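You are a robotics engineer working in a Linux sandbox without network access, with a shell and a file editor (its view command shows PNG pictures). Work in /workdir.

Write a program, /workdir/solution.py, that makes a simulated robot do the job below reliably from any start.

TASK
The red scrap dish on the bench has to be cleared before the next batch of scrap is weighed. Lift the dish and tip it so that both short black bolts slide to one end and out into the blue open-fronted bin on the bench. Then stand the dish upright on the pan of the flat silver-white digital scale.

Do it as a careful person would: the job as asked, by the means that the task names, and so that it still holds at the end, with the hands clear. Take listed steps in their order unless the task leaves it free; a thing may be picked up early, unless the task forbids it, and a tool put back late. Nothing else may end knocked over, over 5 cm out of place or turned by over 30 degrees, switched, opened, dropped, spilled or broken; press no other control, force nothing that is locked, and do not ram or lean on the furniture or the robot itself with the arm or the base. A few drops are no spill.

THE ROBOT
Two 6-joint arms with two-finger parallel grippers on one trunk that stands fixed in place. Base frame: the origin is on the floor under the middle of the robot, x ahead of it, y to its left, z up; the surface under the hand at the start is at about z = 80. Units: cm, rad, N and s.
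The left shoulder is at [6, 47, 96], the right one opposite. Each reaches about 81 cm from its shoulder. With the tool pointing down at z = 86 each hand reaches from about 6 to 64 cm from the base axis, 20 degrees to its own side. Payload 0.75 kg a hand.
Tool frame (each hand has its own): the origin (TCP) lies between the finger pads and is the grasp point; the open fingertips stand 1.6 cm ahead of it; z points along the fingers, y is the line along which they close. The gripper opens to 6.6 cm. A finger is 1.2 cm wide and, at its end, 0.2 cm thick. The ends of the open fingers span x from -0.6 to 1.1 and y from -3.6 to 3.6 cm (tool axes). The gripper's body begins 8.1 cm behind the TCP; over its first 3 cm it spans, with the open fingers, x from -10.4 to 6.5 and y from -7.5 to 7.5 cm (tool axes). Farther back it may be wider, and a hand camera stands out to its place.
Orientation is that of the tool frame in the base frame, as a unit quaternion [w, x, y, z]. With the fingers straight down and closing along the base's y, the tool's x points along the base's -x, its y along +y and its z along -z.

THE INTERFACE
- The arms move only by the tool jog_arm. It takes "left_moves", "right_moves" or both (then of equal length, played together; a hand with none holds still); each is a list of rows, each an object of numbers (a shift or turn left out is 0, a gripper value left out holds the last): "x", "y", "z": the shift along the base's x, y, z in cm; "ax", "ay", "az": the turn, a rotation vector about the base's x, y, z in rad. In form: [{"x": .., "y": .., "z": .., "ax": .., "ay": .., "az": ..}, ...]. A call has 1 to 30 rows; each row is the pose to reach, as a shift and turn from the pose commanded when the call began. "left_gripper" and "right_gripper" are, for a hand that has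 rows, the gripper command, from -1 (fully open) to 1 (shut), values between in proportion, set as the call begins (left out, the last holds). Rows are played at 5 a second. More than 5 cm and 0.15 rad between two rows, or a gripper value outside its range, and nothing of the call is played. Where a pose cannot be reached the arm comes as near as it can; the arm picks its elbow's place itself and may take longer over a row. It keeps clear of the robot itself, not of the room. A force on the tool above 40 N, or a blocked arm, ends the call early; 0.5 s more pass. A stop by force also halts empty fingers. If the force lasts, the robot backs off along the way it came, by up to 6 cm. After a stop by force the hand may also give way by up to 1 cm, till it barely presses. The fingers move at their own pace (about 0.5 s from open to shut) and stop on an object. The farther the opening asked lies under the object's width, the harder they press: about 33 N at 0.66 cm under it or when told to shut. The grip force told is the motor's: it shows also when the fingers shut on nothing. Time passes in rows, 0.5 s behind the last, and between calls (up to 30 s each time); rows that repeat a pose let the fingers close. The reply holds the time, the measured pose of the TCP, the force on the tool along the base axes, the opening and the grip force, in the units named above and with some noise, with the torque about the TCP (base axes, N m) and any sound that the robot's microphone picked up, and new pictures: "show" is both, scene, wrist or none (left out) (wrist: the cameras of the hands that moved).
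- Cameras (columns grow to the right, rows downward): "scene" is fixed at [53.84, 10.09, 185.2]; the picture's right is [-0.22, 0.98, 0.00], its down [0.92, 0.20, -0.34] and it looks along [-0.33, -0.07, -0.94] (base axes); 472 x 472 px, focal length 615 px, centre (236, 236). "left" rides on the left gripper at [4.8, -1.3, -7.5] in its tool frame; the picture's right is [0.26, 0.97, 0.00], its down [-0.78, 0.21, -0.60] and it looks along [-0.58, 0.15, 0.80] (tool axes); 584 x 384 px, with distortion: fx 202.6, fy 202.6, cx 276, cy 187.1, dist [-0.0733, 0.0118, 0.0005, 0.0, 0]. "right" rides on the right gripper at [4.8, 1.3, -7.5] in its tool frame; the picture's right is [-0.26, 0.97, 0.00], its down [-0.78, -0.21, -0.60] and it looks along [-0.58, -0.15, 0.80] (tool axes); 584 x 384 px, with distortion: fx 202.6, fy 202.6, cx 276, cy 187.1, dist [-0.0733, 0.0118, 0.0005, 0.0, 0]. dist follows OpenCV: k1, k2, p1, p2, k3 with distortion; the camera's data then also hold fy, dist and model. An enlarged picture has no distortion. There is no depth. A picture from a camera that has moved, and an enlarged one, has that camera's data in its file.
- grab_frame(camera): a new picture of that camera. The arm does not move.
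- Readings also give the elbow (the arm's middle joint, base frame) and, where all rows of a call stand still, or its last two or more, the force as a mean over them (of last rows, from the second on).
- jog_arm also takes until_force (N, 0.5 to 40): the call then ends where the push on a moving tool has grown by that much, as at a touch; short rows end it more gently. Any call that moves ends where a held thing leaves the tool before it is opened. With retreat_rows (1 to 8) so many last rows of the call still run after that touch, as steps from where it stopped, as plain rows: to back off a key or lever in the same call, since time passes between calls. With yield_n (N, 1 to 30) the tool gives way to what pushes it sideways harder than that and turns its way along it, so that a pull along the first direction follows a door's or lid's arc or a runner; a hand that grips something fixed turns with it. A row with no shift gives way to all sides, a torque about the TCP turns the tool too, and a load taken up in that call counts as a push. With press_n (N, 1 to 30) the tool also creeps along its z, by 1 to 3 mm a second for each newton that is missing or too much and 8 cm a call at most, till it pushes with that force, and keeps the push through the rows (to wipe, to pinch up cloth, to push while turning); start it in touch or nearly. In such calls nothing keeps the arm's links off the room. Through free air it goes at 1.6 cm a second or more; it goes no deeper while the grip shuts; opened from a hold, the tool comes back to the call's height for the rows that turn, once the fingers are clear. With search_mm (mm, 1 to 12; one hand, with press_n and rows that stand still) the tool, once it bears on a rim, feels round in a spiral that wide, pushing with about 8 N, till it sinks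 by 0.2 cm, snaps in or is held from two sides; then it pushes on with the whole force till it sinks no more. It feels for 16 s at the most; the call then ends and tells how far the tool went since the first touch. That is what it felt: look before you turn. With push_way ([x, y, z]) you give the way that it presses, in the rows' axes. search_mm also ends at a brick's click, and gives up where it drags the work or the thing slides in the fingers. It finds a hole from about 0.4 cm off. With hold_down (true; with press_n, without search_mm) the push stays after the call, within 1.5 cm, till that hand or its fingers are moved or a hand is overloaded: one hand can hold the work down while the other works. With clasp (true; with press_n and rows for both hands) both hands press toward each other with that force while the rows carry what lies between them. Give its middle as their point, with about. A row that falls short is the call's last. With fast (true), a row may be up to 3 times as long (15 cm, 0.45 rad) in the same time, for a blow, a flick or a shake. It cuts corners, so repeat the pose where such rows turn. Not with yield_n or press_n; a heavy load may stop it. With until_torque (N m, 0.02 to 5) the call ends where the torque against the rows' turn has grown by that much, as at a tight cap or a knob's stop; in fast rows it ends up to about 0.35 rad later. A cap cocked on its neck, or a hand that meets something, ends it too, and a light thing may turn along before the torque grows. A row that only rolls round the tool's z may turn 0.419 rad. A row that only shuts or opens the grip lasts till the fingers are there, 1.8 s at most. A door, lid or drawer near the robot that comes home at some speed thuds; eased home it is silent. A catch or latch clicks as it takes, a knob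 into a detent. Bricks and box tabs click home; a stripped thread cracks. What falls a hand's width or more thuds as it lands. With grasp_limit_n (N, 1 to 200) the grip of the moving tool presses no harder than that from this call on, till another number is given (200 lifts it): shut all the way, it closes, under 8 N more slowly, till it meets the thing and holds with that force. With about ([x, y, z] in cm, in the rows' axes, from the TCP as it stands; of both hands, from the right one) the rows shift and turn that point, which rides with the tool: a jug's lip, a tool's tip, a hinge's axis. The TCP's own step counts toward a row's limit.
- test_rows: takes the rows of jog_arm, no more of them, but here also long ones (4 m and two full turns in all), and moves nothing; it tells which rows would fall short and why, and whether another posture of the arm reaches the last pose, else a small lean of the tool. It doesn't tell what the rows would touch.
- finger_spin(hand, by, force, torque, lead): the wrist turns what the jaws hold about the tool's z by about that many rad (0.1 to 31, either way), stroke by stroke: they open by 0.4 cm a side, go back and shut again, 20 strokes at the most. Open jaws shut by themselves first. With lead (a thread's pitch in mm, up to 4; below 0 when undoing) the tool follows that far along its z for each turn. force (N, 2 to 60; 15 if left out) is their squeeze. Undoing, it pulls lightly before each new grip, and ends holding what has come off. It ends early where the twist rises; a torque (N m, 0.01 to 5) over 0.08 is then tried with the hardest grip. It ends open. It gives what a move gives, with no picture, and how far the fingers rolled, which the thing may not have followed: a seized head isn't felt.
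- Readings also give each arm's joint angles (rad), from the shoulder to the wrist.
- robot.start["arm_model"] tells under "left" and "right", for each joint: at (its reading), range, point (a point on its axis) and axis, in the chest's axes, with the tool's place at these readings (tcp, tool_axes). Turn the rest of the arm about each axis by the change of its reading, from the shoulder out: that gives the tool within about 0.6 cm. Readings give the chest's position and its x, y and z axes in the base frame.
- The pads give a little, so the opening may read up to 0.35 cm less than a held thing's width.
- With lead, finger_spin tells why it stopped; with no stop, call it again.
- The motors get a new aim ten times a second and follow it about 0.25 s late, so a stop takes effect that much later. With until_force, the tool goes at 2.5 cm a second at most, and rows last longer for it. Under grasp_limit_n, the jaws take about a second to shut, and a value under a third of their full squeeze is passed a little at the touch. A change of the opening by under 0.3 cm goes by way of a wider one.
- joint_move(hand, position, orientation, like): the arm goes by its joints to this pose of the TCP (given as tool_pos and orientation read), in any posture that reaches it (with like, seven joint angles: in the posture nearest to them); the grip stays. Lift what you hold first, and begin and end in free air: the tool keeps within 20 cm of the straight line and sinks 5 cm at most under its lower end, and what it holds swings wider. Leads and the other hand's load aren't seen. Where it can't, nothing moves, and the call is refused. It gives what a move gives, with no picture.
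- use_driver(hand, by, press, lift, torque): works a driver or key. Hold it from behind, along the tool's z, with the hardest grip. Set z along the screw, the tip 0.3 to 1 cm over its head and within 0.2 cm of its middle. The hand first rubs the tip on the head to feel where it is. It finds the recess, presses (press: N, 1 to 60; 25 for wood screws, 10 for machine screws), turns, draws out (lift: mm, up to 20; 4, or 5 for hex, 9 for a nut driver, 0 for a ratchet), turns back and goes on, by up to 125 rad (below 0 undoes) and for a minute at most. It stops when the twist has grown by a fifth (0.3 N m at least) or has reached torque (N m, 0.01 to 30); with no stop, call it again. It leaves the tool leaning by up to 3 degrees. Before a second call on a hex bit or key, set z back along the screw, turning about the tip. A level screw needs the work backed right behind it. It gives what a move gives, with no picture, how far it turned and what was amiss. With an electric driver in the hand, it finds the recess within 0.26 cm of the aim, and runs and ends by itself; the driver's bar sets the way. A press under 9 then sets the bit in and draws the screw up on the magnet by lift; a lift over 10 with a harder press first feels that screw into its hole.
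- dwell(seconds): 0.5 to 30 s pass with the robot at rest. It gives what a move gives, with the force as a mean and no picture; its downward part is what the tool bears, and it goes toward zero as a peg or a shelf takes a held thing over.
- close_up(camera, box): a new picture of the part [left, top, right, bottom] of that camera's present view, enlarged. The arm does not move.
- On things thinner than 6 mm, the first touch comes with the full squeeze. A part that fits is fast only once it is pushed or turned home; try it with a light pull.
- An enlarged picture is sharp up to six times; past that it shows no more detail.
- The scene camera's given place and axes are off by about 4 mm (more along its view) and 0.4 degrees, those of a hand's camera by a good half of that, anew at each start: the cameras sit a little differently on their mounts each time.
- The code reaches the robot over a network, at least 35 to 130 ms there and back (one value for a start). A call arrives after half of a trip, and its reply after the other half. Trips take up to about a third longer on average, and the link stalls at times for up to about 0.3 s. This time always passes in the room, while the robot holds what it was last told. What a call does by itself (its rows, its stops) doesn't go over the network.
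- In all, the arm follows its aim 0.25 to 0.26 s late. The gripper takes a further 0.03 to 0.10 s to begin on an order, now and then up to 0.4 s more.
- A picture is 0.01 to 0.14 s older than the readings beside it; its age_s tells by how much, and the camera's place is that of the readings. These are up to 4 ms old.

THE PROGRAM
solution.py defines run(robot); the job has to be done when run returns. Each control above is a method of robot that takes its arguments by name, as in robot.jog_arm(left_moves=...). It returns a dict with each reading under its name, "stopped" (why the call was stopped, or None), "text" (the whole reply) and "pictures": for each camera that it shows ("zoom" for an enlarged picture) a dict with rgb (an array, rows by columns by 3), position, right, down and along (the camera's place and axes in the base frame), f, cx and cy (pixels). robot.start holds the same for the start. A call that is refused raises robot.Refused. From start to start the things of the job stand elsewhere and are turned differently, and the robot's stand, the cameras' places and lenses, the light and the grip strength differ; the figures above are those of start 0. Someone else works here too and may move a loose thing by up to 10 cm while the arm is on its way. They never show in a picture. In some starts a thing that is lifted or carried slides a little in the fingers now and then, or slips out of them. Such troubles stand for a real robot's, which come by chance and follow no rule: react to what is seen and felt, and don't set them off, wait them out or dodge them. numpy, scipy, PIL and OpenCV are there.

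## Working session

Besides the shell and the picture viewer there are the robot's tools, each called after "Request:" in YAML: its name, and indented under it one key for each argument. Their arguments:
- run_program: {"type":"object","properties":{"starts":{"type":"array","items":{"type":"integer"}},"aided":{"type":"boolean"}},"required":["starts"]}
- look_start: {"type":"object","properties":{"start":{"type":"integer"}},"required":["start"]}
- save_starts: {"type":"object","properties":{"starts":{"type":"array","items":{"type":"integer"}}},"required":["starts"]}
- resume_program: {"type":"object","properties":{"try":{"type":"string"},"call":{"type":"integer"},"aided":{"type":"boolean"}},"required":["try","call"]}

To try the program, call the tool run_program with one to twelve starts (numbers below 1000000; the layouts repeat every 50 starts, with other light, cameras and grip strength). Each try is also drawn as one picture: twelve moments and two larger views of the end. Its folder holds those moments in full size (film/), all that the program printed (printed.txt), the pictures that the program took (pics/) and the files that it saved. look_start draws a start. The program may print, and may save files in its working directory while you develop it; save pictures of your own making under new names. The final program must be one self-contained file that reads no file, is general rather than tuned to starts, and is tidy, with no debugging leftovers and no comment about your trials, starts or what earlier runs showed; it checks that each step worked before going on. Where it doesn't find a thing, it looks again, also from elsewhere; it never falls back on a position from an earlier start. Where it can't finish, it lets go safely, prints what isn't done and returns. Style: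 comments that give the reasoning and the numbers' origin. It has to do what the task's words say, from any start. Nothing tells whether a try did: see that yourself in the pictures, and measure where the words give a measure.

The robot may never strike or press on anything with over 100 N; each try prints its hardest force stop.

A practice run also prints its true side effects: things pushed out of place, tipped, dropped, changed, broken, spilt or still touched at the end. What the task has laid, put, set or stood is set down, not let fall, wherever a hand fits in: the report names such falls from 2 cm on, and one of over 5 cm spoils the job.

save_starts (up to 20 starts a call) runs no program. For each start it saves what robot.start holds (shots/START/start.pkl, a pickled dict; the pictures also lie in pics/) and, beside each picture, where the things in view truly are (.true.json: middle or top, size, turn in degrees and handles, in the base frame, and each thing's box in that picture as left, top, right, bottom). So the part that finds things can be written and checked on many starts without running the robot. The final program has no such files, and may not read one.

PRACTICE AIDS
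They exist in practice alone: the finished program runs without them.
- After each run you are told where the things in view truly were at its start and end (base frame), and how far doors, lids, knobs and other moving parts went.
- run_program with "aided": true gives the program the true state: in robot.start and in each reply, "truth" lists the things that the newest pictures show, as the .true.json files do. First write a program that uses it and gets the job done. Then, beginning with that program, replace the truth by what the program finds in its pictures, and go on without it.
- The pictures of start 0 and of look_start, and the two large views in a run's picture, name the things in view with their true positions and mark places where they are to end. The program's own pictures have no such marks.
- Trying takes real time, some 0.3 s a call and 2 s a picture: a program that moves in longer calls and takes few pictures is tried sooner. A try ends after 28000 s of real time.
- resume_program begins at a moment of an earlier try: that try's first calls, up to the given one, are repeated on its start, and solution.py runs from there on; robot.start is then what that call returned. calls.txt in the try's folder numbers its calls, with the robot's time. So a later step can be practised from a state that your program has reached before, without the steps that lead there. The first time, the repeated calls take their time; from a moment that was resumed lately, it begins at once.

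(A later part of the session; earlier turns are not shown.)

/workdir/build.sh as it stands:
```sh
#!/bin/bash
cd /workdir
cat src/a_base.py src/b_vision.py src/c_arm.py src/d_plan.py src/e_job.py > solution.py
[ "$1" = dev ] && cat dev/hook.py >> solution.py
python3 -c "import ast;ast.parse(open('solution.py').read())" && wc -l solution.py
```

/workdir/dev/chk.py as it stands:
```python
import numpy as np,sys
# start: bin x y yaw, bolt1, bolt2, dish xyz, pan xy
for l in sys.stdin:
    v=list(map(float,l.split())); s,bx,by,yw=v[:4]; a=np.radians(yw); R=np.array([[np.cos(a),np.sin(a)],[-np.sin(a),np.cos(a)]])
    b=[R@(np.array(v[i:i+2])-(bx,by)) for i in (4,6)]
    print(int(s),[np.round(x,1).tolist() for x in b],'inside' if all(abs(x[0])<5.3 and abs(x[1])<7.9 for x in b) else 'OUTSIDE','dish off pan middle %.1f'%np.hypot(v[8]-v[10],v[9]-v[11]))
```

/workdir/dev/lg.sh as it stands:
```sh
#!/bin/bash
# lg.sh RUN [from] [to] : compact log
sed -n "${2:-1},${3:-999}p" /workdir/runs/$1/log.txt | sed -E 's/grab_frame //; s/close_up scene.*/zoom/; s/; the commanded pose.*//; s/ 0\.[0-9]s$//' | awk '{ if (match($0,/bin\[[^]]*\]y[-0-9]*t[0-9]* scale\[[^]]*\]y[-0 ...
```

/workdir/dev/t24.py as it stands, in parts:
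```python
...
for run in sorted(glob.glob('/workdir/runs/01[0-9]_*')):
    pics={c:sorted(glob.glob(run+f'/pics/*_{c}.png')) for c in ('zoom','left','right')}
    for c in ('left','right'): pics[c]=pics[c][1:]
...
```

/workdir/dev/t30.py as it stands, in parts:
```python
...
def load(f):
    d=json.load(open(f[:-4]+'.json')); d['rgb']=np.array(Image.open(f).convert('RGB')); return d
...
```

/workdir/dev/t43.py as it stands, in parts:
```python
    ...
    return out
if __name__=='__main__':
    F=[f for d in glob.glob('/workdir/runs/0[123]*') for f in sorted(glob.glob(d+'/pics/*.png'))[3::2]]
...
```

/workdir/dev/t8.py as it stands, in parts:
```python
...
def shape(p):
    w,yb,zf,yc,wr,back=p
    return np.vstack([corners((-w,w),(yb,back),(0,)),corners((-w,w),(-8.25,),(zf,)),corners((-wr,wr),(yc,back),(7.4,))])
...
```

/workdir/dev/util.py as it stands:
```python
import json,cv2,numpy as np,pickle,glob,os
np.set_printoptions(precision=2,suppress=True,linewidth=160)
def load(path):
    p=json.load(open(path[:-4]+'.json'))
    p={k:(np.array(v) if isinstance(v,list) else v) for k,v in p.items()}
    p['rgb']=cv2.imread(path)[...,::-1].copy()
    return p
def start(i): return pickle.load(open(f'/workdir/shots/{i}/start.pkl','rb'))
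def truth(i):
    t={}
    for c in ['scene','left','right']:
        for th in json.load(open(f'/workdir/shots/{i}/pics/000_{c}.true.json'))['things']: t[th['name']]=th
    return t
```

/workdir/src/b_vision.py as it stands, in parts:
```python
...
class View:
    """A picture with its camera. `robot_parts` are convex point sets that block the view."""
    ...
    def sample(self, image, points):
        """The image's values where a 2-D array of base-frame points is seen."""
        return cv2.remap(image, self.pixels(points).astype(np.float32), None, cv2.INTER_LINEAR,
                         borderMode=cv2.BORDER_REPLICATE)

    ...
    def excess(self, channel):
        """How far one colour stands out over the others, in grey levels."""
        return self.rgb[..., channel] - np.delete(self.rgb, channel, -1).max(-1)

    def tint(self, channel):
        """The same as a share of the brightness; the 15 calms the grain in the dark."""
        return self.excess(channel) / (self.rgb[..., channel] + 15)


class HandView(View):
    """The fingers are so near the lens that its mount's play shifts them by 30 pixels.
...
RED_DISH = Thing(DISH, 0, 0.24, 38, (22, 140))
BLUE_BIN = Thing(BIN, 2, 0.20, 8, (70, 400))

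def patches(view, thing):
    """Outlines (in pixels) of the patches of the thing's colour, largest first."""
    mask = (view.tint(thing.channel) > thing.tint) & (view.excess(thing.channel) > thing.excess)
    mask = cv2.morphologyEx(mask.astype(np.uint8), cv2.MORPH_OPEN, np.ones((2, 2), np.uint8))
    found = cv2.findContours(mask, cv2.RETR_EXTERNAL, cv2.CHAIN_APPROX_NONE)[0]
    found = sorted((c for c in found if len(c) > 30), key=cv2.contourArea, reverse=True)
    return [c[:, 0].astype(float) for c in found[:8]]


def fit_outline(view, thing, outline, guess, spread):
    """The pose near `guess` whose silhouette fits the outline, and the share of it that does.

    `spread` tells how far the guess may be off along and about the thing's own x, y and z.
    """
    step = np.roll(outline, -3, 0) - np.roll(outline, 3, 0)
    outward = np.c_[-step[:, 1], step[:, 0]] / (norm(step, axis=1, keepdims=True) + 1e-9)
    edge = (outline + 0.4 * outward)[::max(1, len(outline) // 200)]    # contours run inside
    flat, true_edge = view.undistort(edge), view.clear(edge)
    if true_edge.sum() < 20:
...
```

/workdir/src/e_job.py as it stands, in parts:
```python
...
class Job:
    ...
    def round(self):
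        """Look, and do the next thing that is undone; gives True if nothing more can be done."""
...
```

```bash
cd /workdir && cat dev/t43.py; cat > dev/t44.py <<'EOF'
from t31 import *
import random
def hues(it):
    f=it
    v=HandView('left',load(f),[]) if 'scene' not in f else View('scene',load(f),[])
    out=[]
    for thing,k in ((BLUE_BIN,'bin'),(RED_DISH,'dish')):
        mask=(v.tint(thing.channel)>thing.tint)&(v.excess(thing.channel)>thing.excess)
        for o in patches(v,thing)[:1]:
            m=(cv2.fillPoly(np.zeros(v.rgb.shape[:2],np.uint8),[o.astype(np.int32)],1)>0)&mask
            if m.sum()<1500: continue
            lo,mi,hi=np.sort(np.median(v.rgb[m],axis=0))
            out.append((k,round(float((mi-lo)/(hi-lo)),2),int(m.sum()),f))
    return out
if __name__=='__main__':
    fs=[]
    random.seed(1)
    for d in sorted(glob.glob('/workdir/runs/0[23]*_start*')):
        for c in ('left','right'):
            g=sorted(glob.glob(d+f'/pics/*_{c}.png'))
            fs+=random.sample(g,min(len(g),3))
    print(len(fs))
    with Pool() as p: R=[x for r in p.map(hues,fs) for x in r]
    for k in ('bin','dish'):
        r=sorted([x for x in R if x[0]==k],key=lambda x:-x[1])
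        print(k,len(r),np.percentile([x[1] for x in r],[0,50,90,99,100]))
        for x in r[:10]: print(x)
EOF
cd dev && time python3 t44.py
```

```text
from t31 import *
def go(f):
    p=load(f); hand='left' in f or 'right' in f
    v=View('x',p,[]); out=[]
    for thing in (RED_DISH,BLUE_BIN):
        mask=(v.tint(thing.channel)>thing.tint)&(v.excess(thing.channel)>thing.excess)
        for o in patches(v,thing)[:1]:
            m=(cv2.fillPoly(np.zeros(v.rgb.shape[:2],np.uint8),[o.astype(np.int32)],1)>0)&mask
            if m.sum()<500: continue
            lo,mi,hi=np.sort(np.median(v.rgb[m],axis=0))
            out.append((thing.channel,'hand' if hand else f.split('_')[-1][:-4],round(float((mi-lo)/(hi-lo)),2),int(m.sum()),f[14:]))
    return out
if __name__=='__main__':
    F=[f for d in glob.glob('/workdir/runs/0[123]*') for f in sorted(glob.glob(d+'/pics/*.png'))[3::2]]
    with Pool() as p: Rr=sum(p.map(go,F,chunksize=20),[])
    for ch in (0,2):
        for k in ('scene','zoom','hand'):
            A=[r for r in Rr if r[0]==ch and r[1]==k]
            print(ch,k,len(A),np.percentile([r[2] for r in A],[50,90,99,100]),[r[2:] for r in sorted(A,key=lambda r:-r[2])[:2]] if ch==0 else np.histogram([r[2] for r in A],[0,.15,.2,.24,.28,.32,1])[0])
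332
bin 172 [0.   0.11 0.16 0.43 0.48]
('bin', 0.48, 3440, '/workdir/runs/026_start122/pics/079_left.png')
('bin', 0.44, 4534, '/workdir/runs/034_start273/pics/043_left.png')
('bin', 0.43, 2448, '/workdir/runs/035_start329/pics/030_left.png')
('bin', 0.39, 1591, '/workdir/runs/026_start30/pics/028_left.png')
('bin', 0.37, 4074, '/workdir/runs/022_start29/pics/000_right.png')
('bin', 0.36, 1975, '/workdir/runs/033_start155/pics/046_left.png')
('bin', 0.33, 5333, '/workdir/runs/034_start257/pics/000_right.png')
('bin', 0.2, 11299, '/workdir/runs/031_start169/pics/052_right.png')
('bin', 0.2, 10686, '/workdir/runs/031_start169/pics/105_right.png')
('bin', 0.18, 4081, '/workdir/runs/031_start172/pics/046_left.png')
dish 325 [0.   0.02 0.05 0.09 0.22]
('dish', 0.22, 1605, '/workdir/runs/031_start153/pics/000_right.png')
('dish', 0.11, 20963, '/workdir/runs/031_start153/pics/099_right.png')
('dish', 0.1, 2222, '/workdir/runs/032_start157/pics/000_left.png')
('dish', 0.09, 11735, '/workdir/runs/026_start202/pics/076_right.png')
('dish', 0.08, 23560, '/workdir/runs/031_start153/pics/093_right.png')
('dish', 0.07, 2129, '/workdir/runs/020_start151/pics/000_right.png')
('dish', 0.07, 11935, '/workdir/runs/026_start24/pics/111_right.png')
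('dish', 0.07, 2476, '/workdir/runs/031_start153/pics/000_left.png')
('dish', 0.06, 18558, '/workdir/runs/020_start151/pics/083_right.png')
('dish', 0.06, 37364, '/workdir/runs/020_start151/pics/090_right.png')
real	0m32.263s
user	0m59.138s
sys	0m1.744s
```

```bash
cd /workdir && python3 - <<'EOF'
p='src/b_vision.py'
s=open(p).read()
old=s[s.index('def patches(view, thing):'):s.index('def fit_outline')]
new='''def patches(view, thing):
    """Outlines (in pixels) of the patches of the thing's colour, largest first."""
    mask = (view.tint(thing.channel) > thing.tint) & (view.excess(thing.channel) > thing.excess)
    mask = cv2.morphologyEx(mask.astype(np.uint8), cv2.MORPH_OPEN, np.ones((2, 2), np.uint8))

    def pure(contour):
        # In the dish and the bin the middle channel lies at most 0.22 of the way up from the
        # lowest to the highest; in sky-blue and steel-blue things it lies at 0.32 and more.
        inside = cv2.fillPoly(np.zeros_like(mask), [contour], 1) & mask
        low, middle, high = np.sort(np.median(view.rgb[inside > 0], axis=0))
        return middle - low < 0.27 * (high - low)

    found = cv2.findContours(mask, cv2.RETR_EXTERNAL, cv2.CHAIN_APPROX_NONE)[0]
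    found = sorted((c for c in found if len(c) > 30 and pure(c)), key=cv2.contourArea, reverse=True)
    return [c[:, 0].astype(float) for c in found[:8]]


'''
s=s.replace(old,new)
open(p,'w').write(s)
EOF
./build.sh dev && awk 'length>100' src/*.py; cd dev && time python3 t41.py
```

```text
1478 solution.py
156 true min (rest) [([(0.74, [35.0, 22.0], 0.47)], 'r56'), ([(0.78, [42.0, 28.0], 0.32)], 'r111'), ([(0.79, [47.0, 25.0], 0.34)], 'r68'), ([(0.8, [32.0, 32.0], 0.39)], 'r101'), ([(0.8, [46.0, 24.0], 0.37)], 'r18')]
true tint [0.3  0.34 0.4  0.51]
0 []Traceback (most recent call last):
  File "/workdir/dev/t41.py", line 26, in <module>
    F=sorted([(x,r[0]) for r in Rr for x in r[2]],reverse=True); print(len(F),F[:14]); print('false tint',np.percentile([x[0][2] for x in F],[0,50,95,100]))
                                                                                                          ~~~~~~~~~~~~~^^^^^^^^^^^^^^^^^^^^^^^^^^^^^^^^^^^^
    return _quantile_unchecked(
        a, q, axis, out, overwrite_input, method, keepdims, weights)
    return _ureduce(a,
                    func=_quantile_ureduce_func,
    ...<5 lines>...
                    overwrite_input=overwrite_input,
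                    method=method)
    r = func(a, **kwargs)
    result = _quantile(arr,
                       quantiles=q,
    ...<2 lines>...
                       out=out,
                       weights=wgt)
    slices_having_nans = np.isnan(arr[-1, ...])
                                  ~~~^^^^^^^^^
IndexError: index -1 is out of bounds for axis 0 with size 0

real	0m47.234s
user	1m26.928s
sys	0m1.264s
```

Request:
run_program:
  starts: [303,226,261,207,124,353]
  aided: true

```text
start 303: the program ran to its end; ended at 147 s after 118 calls; force stops 0; side effects: none; picture: runs/036_start303/film.png
truly, at the start (base frame, cm): scrap dish middle [35.0, 0.0, 81.5], turned -90.0 degrees; reject bin middle [38.8, 20.0, 83.7], turned 61.0 degrees; short reject bolt middle [35.0, 1.5, 81.6], turned -90.0 degrees; short reject bolt middle [35.0, -1.5, 81.6], turned -90.0 degrees; digital scale pan top [37.8, -22.0, 81.8], turned -90.0 degrees; digital scale middle [36.0, -22.0, 80.9], turned -90.0 degrees; digital scale tare button middle [27.4, -27.5, 81.9], slid to -0.0 (shut 0.0, open 0.2); flange bolt middle [54.5, 11.0, 82.6], turned -67.0 degrees; flange bolt middle [54.5, 6.5, 82.6], turned -44.0 degrees; flange bolt middle [54.5, 15.5, 82.6], turned -90.0 degrees; left nest clamp middle [60.5, -11.9, 88.2], turned to 0.0 degrees (shut 0.0, open 100.0); alignment pin middle [54.5, -5.0, 82.7], turned -70.0 degrees; alignment pin middle [54.5, -1.5, 82.7], turned -90.0 degrees; flange bolt middle [58.0, 11.0, 82.6], turned 2.0 degrees; flange bolt middle [58.0, 6.5, 82.6], turned 25.0 degrees; flange bolt middle [58.0, 15.5, 82.6], turned -21.0 degrees
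truly, at the end (base frame, cm): scrap dish middle [36.4, -22.3, 83.3], turned -91.0 degrees; reject bin middle [38.9, 20.2, 83.7], turned 61.0 degrees; short reject bolt middle [34.5, 24.6, 81.2], turned -148.0 degrees; short reject bolt middle [35.1, 19.1, 81.2], turned -10.0 degrees; digital scale pan top [37.8, -22.0, 81.8], turned -90.0 degrees; digital scale tare button middle [27.4, -27.5, 81.9], slid to -0.0 (shut 0.0, open 0.2); digital scale middle [36.0, -22.0, 80.9], turned -90.0 degrees
truly, parts that move: digital scale tare button slides from 0 (shut) to 2 (open) mm: -0 at the start, -0 to -0 on the way, -0 at the end; left nest clamp turns from 0 (shut) to 100 (open) degrees: 0 at the start, 0 to 0 on the way, 0 at the end; test bolt turns from 0 (shut) to 790 (open) degrees: 0 at the start, 0 to 0 on the way, 0 at the end; right bench drawer slides from 0 (shut) to 330 (open) mm: 0 at the start, 0 to 0 on the way, 0 at the end
Done: both bolts are in the bin and the dish stands on the scale.

start 226: the program ran to its end; ended at 129 s after 99 calls; force stops 0; side effects: none; picture: runs/036_start226/film.png
truly, at the start (base frame, cm): scrap dish middle [35.0, 0.0, 81.5], turned -90.0 degrees; reject bin middle [39.6, 29.3, 83.7], turned -96.0 degrees; short reject bolt middle [35.0, 1.5, 81.6], turned -90.0 degrees; short reject bolt middle [35.0, -1.5, 81.6], turned -90.0 degrees; digital scale pan top [37.8, -22.0, 81.8], turned -90.0 degrees; digital scale middle [36.0, -22.0, 80.9], turned -90.0 degrees; digital scale tare button middle [27.4, -27.5, 81.9], slid to -0.0 (shut 0.0, open 0.2); flange bolt middle [54.5, 11.0, 82.6], turned -67.0 degrees; flange bolt middle [54.5, 15.5, 82.6], turned -90.0 degrees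; flange bolt middle [54.5, 6.5, 82.6], turned -44.0 degrees; left nest clamp middle [60.5, -11.9, 88.2], turned to 0.0 degrees (shut 0.0, open 100.0); alignment pin middle [54.5, -5.0, 82.7], turned -70.0 degrees; alignment pin middle [54.5, -1.5, 82.7], turned -90.0 degrees; flange bolt middle [58.0, 11.0, 82.6], turned 2.0 degrees; flange bolt middle [58.0, 15.5, 82.6], turned -21.0 degrees; flange bolt middle [58.0, 6.5, 82.6], turned 25.0 degrees
truly, at the end (base frame, cm): scrap dish middle [37.9, -21.9, 83.3], turned -91.0 degrees; reject bin middle [39.6, 29.3, 83.7], turned -96.0 degrees; short reject bolt middle [42.1, 26.3, 81.2], turned 92.0 degrees; short reject bolt middle [44.2, 29.1, 81.4], turned 105.0 degrees; digital scale pan top [37.8, -22.0, 81.8], turned -90.0 degrees; digital scale tare button middle [27.4, -27.5, 81.9], slid to -0.0 (shut 0.0, open 0.2); digital scale middle [36.0, -22.0, 80.9], turned -90.0 degrees
truly, parts that move: digital scale tare button slides from 0 (shut) to 2 (open) mm: -0 at the start, -0 to -0 on the way, -0 at the end; left nest clamp turns from 0 (shut) to 100 (open) degrees: 0 at the start, 0 to 0 on the way, 0 at the end; test bolt turns from 0 (shut) to 790 (open) degrees: 0 at the start, 0 to 0 on the way, 0 at the end; right bench drawer slides from 0 (shut) to 330 (open) mm: 0 at the start, 0 to 0 on the way, 0 at the end
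Done: both bolts are in the bin and the dish stands on the scale.

start 261: the program ran to its end; ended at 123 s after 97 calls; force stops 0; side effects: none; picture: runs/036_start261/film.png
truly, at the start (base frame, cm): scrap dish middle [35.0, 5.0, 81.5], turned -90.0 degrees; reject bin middle [41.1, 27.5, 83.7], turned 93.0 degrees; short reject bolt middle [35.0, 6.5, 81.6], turned -90.0 degrees; short reject bolt middle [35.0, 3.5, 81.6], turned -90.0 degrees; digital scale pan top [37.8, -17.0, 81.8], turned -90.0 degrees; digital scale tare button middle [27.4, -22.5, 81.9], slid to -0.0 (shut 0.0, open 0.2); digital scale middle [36.0, -17.0, 80.9], turned -90.0 degrees; direction switch middle [61.4, 44.0, 107.5], slid to 0.0 (shut 0.0, open 1.2); left nest clamp middle [60.5, -6.9, 88.2], turned to 0.0 degrees (shut 0.0, open 100.0); flange bolt middle [54.5, 20.5, 82.6], turned -90.0 degrees; flange bolt middle [54.5, 16.0, 82.6], turned -67.0 degrees; alignment pin middle [54.5, 0.0, 82.7], turned -70.0 degrees; flange bolt middle [54.5, 11.5, 82.6], turned -44.0 degrees; battery pack middle [62.0, 47.0, 111.9], turned -90.0 degrees; alignment pin middle [54.5, 3.5, 82.7], turned -90.0 degrees; flange bolt middle [58.0, 20.5, 82.6], turned -21.0 degrees
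truly, at the end (base frame, cm): scrap dish middle [37.7, -17.0, 83.3], turned -87.0 degrees; reject bin middle [41.1, 27.5, 83.7], turned 93.0 degrees; short reject bolt middle [45.9, 27.4, 81.7], turned -97.0 degrees; short reject bolt middle [45.4, 32.2, 81.2], turned -72.0 degrees; digital scale pan top [37.8, -17.0, 81.8], turned -90.0 degrees; digital scale tare button middle [27.4, -22.5, 81.9], slid to -0.0 (shut 0.0, open 0.2); digital scale middle [36.0, -17.0, 80.9], turned -90.0 degrees
truly, parts that move: digital scale tare button slides from 0 (shut) to 2 (open) mm: -0 at the start, -0 to -0 on the way, -0 at the end; direction switch slides from 0 (shut) to 12 (open) mm: 0 at the start, 0 to 0 on the way, 0 at the end; left nest clamp turns from 0 (shut) to 100 (open) degrees: 0 at the start, 0 to 0 on the way, 0 at the end; test bolt turns from 0 (shut) to 790 (open) degrees: 0 at the start, 0 to 0 on the way, 0 at the end; right bench drawer slides from 0 (shut) to 330 (open) mm: 0 at the start, 0 to 0 on the way, 0 at the end
Done: both bolts are in the bin and the dish stands on the scale.

start 207: the program ran to its end; ended at 122 s after 98 calls; force stops 0; side effects: none; picture: runs/036_start207/film.png
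truly, at the start (base frame, cm): scrap dish middle [35.0, 5.0, 81.5], turned -90.0 degrees; reject bin middle [37.5, 33.5, 83.7], turned -151.0 degrees; short reject bolt middle [35.0, 6.5, 81.6], turned -90.0 degrees; short reject bolt middle [35.0, 3.5, 81.6], turned -90.0 degrees; digital scale pan top [37.8, -17.0, 81.8], turned -90.0 degrees; digital scale middle [36.0, -17.0, 80.9], turned -90.0 degrees; digital scale tare button middle [27.4, -22.5, 81.9], slid to -0.0 (shut 0.0, open 0.2); flange bolt middle [54.5, 20.5, 82.6], turned -90.0 degrees; flange bolt middle [54.5, 16.0, 82.6], turned -67.0 degrees; left nest clamp middle [60.5, -6.9, 88.2], turned to 0.0 degrees (shut 0.0, open 100.0); flange bolt middle [54.5, 11.5, 82.6], turned -44.0 degrees; direction switch middle [61.4, 44.0, 107.5], slid to 0.0 (shut 0.0, open 1.2); alignment pin middle [54.5, 0.0, 82.7], turned -70.0 degrees; alignment pin middle [54.5, 3.5, 82.7], turned -90.0 degrees; flange bolt middle [58.0, 20.5, 82.6], turned -21.0 degrees; flange bolt middle [58.0, 16.0, 82.6], turned 2.0 degrees
truly, at the end (base frame, cm): scrap dish middle [38.3, -16.9, 83.3], turned -90.0 degrees; reject bin middle [37.5, 33.5, 83.7], turned -151.0 degrees; short reject bolt middle [39.4, 27.9, 81.2], turned 67.0 degrees; short reject bolt middle [34.2, 32.4, 81.2], turned 81.0 degrees; digital scale pan top [37.8, -17.0, 81.8], turned -90.0 degrees; digital scale tare button middle [27.4, -22.5, 81.9], slid to -0.0 (shut 0.0, open 0.2); digital scale middle [36.0, -17.0, 80.9], turned -90.0 degrees
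truly, parts that move: digital scale tare button slides from 0 (shut) to 2 (open) mm: -0 at the start, -0 to -0 on the way, -0 at the end; left nest clamp turns from 0 (shut) to 100 (open) degrees: 0 at the start, 0 to 0 on the way, 0 at the end; direction switch slides from 0 (shut) to 12 (open) mm: 0 at the start, 0 to 0 on the way, 0 at the end; test bolt turns from 0 (shut) to 790 (open) degrees: 0 at the start, 0 to 0 on the way, 0 at the end; scanner trigger slides from 0 (shut) to 4 (open) mm: -0 at the start, -0 to -0 on the way, -0 at the end; right bench drawer slides from 0 (shut) to 330 (open) mm: 0 at the start, 0 to 0 on the way, 0 at the end
Done: both bolts are in the bin and the dish stands on the scale.

start 124: the program ran to its end; ended at 195 s after 137 calls; force stops 0; side effects: none; picture: runs/036_start124/film.png
truly, at the start (base frame, cm): scrap dish middle [35.0, -5.0, 81.5], turned -90.0 degrees; reject bin middle [36.1, 12.7, 83.7], turned -178.0 degrees; short reject bolt middle [35.0, -3.5, 81.6], turned -90.0 degrees; short reject bolt middle [35.0, -6.5, 81.6], turned -90.0 degrees; digital scale pan top [37.8, -27.0, 81.8], turned -90.0 degrees; digital scale middle [36.0, -27.0, 80.9], turned -90.0 degrees; digital scale tare button middle [27.4, -32.5, 81.9], slid to -0.0 (shut 0.0, open 0.2); left nest clamp middle [60.5, -16.9, 88.2], turned to 0.0 degrees (shut 0.0, open 100.0); alignment pin middle [54.5, -10.0, 82.7], turned -70.0 degrees; flange bolt middle [54.5, 10.5, 82.6], turned -90.0 degrees; flange bolt middle [54.5, 6.0, 82.6], turned -67.0 degrees; alignment pin middle [54.5, -6.5, 82.7], turned -90.0 degrees; flange bolt middle [54.5, 1.5, 82.6], turned -44.0 degrees; flange bolt middle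 [58.0, 10.5, 82.6], turned -21.0 degrees; flange bolt middle [58.0, 6.0, 82.6], turned 2.0 degrees; flange bolt middle [58.0, 1.5, 82.6], turned 25.0 degrees
truly, at the end (base frame, cm): scrap dish middle [37.6, -26.9, 83.3], turned 127.0 degrees; reject bin middle [36.1, 12.7, 83.7], turned -179.0 degrees; short reject bolt middle [37.1, 11.8, 81.7], turned -178.0 degrees; short reject bolt middle [35.3, 6.1, 81.2], turned 159.0 degrees; digital scale pan top [37.8, -27.0, 81.8], turned -90.0 degrees; digital scale tare button middle [27.4, -32.5, 81.9], slid to -0.0 (shut 0.0, open 0.2); digital scale middle [36.0, -27.0, 80.9], turned -90.0 degrees
truly, parts that move: digital scale tare button slides from 0 (shut) to 2 (open) mm: -0 at the start, -0 to -0 on the way, -0 at the end; left nest clamp turns from 0 (shut) to 100 (open) degrees: 0 at the start, 0 to 0 on the way, 0 at the end; test bolt turns from 0 (shut) to 790 (open) degrees: 0 at the start, 0 to 0 on the way, 0 at the end; direction switch slides from 0 (shut) to 12 (open) mm: 0 at the start, 0 to 0 on the way, 0 at the end; right bench drawer slides from 0 (shut) to 330 (open) mm: 0 at the start, 0 to 0 on the way, 0 at the end; right nest clamp turns from 0 (shut) to 100 (open) degrees: 0 at the start, 0 to 0 on the way, 0 at the end
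Done: both bolts are in the bin and the dish stands on the scale.

start 353: the program ran to its end; ended at 129 s after 97 calls; force stops 0; side effects: none; picture: runs/036_start353/film.png
truly, at the start (base frame, cm): scrap dish middle [35.0, 0.0, 81.5], turned -90.0 degrees; reject bin middle [38.8, 20.0, 83.7], turned 61.0 degrees; short reject bolt middle [35.0, 1.5, 81.6], turned -90.0 degrees; short reject bolt middle [35.0, -1.5, 81.6], turned -90.0 degrees; digital scale pan top [37.8, -22.0, 81.8], turned -90.0 degrees; digital scale middle [36.0, -22.0, 80.9], turned -90.0 degrees; digital scale tare button middle [27.4, -27.5, 81.9], slid to -0.0 (shut 0.0, open 0.2); flange bolt middle [54.5, 11.0, 82.6], turned -67.0 degrees; flange bolt middle [54.5, 15.5, 82.6], turned -90.0 degrees; flange bolt middle [54.5, 6.5, 82.6], turned -44.0 degrees; left nest clamp middle [60.5, -11.9, 88.2], turned to 0.0 degrees (shut 0.0, open 100.0); alignment pin middle [54.5, -5.0, 82.7], turned -70.0 degrees; alignment pin middle [54.5, -1.5, 82.7], turned -90.0 degrees; flange bolt middle [58.0, 11.0, 82.6], turned 2.0 degrees; flange bolt middle [58.0, 15.5, 82.6], turned -21.0 degrees; flange bolt middle [58.0, 6.5, 82.6], turned 25.0 degrees
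truly, at the end (base frame, cm): scrap dish middle [37.6, -21.8, 83.3], turned -90.0 degrees; reject bin middle [38.8, 20.0, 83.7], turned 61.0 degrees; short reject bolt middle [42.2, 23.4, 81.2], turned 35.0 degrees; short reject bolt middle [32.4, 18.7, 81.2], turned -13.0 degrees; digital scale pan top [37.8, -22.0, 81.8], turned -90.0 degrees; digital scale tare button middle [27.4, -27.5, 81.9], slid to -0.0 (shut 0.0, open 0.2); digital scale middle [36.0, -22.0, 80.9], turned -90.0 degrees
truly, parts that move: digital scale tare button slides from 0 (shut) to 2 (open) mm: -0 at the start, -0 to -0 on the way, -0 at the end; left nest clamp turns from 0 (shut) to 100 (open) degrees: 0 at the start, 0 to 0 on the way, 0 at the end; test bolt turns from 0 (shut) to 790 (open) degrees: 0 at the start, 0 to 0 on the way, 0 at the end; direction switch slides from 0 (shut) to 12 (open) mm: 0 at the start, 0 to 0 on the way, 0 at the end; right bench drawer slides from 0 (shut) to 330 (open) mm: 0 at the start, 0 to 0 on the way, 0 at the end
Done: both bolts are in the bin and the dish stands on the scale.
```

```bash
cd /workdir && python3 dev/chk.py <<'EOF'
303 38.9 20.2 61 34.5 24.6 35.1 19.1 36.4 -22.3 37.8 -22.0
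226 39.6 29.3 -96 42.1 26.3 44.2 29.1 37.9 -21.9 37.8 -22.0
261 41.1 27.5 93 45.9 27.4 45.4 32.2 37.7 -17.0 37.8 -17.0
207 37.5 33.5 -151 39.4 27.9 34.2 32.4 38.3 -16.9 37.8 -17.0
124 36.1 12.7 -179 37.1 11.8 35.3 6.1 37.6 -26.9 37.8 -27.0
353 38.8 20.0 61 42.2 23.4 32.4 18.7 37.6 -21.8 37.8 -22.0
EOF
W=170 dev/lg.sh 036_start303 | tail -42
./build.sh; grep -n -i -E "hook|truth|pickle|open\(|_say|start [0-9]|trial|tries|runs" solution.py; awk 'length>100' solution.py; python3 -m pyflakes solution.py 2>&1 | head; tail -22 solution.py
```

```text
303 [[1.7, 6.0], [-2.8, 2.8]] inside dish off pan middle 1.4
226 [[2.7, 2.8], [-0.3, 4.6]] inside dish off pan middle 0.1
261 [[-0.4, -4.8], [4.5, -4.5]] inside dish off pan middle 0.1
207 [[1.1, 5.8], [3.4, -0.6]] inside dish off pan middle 0.5
124 [[-1.0, 0.9], [0.9, 6.6]] inside dish off pan middle 0.2
353 [[4.6, -1.3], [-4.2, 5.0]] inside dish off pan middle 0.3
 90 scene dish[37.6,-23.1,87.8]y-90t0 
 = track bin [39.1,20.0,80.0]y61t0 0.99
 = bin_moved False
 = find_scale [36.1,-22.6,80.0]y-89t0
 = scale_moved False
 91 zoom
 = track dish [38.1,-23.4,86.9]y91t3 1.00
 = true_offset [0.4,-0.7,1.2] seen in bin [-38.4,-20.3,8.4]
 92 r 1 t 125.1 [41.65,-23.9,88.34] F [6.6,1.7,4.3] q [0.74,0.78,1.44] w 0.22 29.2  
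 93 scene dish[37.6,-22.5,87.7]y-90t2 
 = track bin [39.1,20.0,80.0]y61t0 1.00
 = bin_moved False
 = find_scale [36.1,-22.6,80.0]y-89t0
 = scale_moved False
> lower right
 94 r 1 t 126.3 [41.64,-23.78,88.31] F [3.3,0.3,4.1] q [0.75,0.78,1.42] w 0.22 28.9  
 95 r 1 t 127.1 [41.64,-23.77,88.05] F [1.5,-0.4,6.4] q [0.76,0.77,1.41] w 0.22 28.8  
 96 r 1 t 127.8 [41.66,-23.76,87.59] F [2.7,-0.2,6.9] q [0.77,0.76,1.39] w 0.22 28.8  
 97 r 1 t 128.6 [41.68,-23.76,87.25] F [3.0,0.2,5.3] q [0.78,0.75,1.38] w 0.22 28.7  
 98 r 1 t 129.4 [41.72,-23.73,86.84] F [3.8,0.0,5.3] q [0.79,0.74,1.37] w 0.22 29.0  
 99 r 1 t 130.2 [41.74,-23.69,86.42] F [3.1,0.6,5.7] q [0.8,0.73,1.35] w 0.22 29.4  
 100 r 1 t 130.9 [41.66,-23.74,85.96] F [2.9,0.8,5.5] q [0.81,0.72,1.34] w 0.22 28.6  
 101 r 1 t 131.7 [41.72,-23.72,85.63] F [2.7,0.5,6.0] q [0.82,0.72,1.33] w 0.22 28.7  
 102 r 1 t 132.5 [41.65,-23.72,85.25] F [2.6,0.7,4.6] q [0.83,0.7,1.31] w 0.22 28.8  
 103 r 1 t 133.2 [41.66,-23.72,84.82] F [3.4,0.6,5.8] q [0.84,0.7,1.3] w 0.22 28.9  
 104 r 1 t 134.0 [41.69,-23.68,84.47] F [2.7,0.3,5.3] q [0.85,0.69,1.29] w 0.22 29.7  
 105 r 1 t 134.8 [41.69,-23.7,84.1] F [3.9,-1.2,7.0] q [0.87,0.68,1.27] w 0.22 28.9  
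 106 r 1 t 135.6 [41.68,-23.66,83.92] F [-1.3,-1.6,10.4] q [0.87,0.68,1.26] w 0.22 28.8  
 107 r 1 t 136.3 [41.74,-23.58,83.71] F [-0.1,-2.5,13.6] q [0.89,0.67,1.25] w 0.22 28.5  
 108 r 1 t 137.1 [41.74,-23.59,83.72] F [1.4,0.8,2.8] q [0.89,0.67,1.26] w 0.22 29.4  
 109 r 5 t 138.9 [41.69,-23.65,83.7] F [3.1,1.2,3.4] q [0.88,0.67,1.26] w 2.37 0.1  
> round
 110 r 6 t 140.6 [41.16,-23.97,90.0] F [-0.3,0.9,-9.7] q [0.69,0.85,1.51] w 2.4 0.0  
 111 r 27 t 146.7 [5.94,-23.89,106.28] F [0.1,11.2,3.2] q [0.02,1.59,-0.0] w 2.4 0.0  
 112 scene dish[36.4,-22.3,83.3]y-91t0 
 = find_standing dish [36.4,-23.5,80.0]y90t0 1.00
 113 zoom
 = bolts_in_dish []
 = find_standing bin [39.1,20.0,80.0]y61t0 0.99
 = find_scale [36.2,-22.6,80.0]y-89t0
 = track dish [36.7,-22.8,81.8]y90t0 1.00
END dish[36.4,-22.3,83.3]y-91t0 
1383 solution.py
python3.13: No module named pyflakes
        faults = []
        if self.binned < BOLTS:
            faults.append(f"only {self.binned} of the {BOLTS} bolts were seen in the bin")
        if not self.weighed:
            faults.append("the dish does not stand on the scale")
        return faults


def run(robot):
    job = Job(robot)
    for _ in range(ROUNDS):
        try:
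            if job.round():
                break
        except (Setback, robot.Refused) as setback:
            print(f"Setback: {setback}.")
    else:
        job.give_up()
    if job.undone():
        print(f"Not done: {'; '.join(job.undone())}.")
    else:
        print("Done: both bolts are in the bin and the dish stands on the scale.")
```

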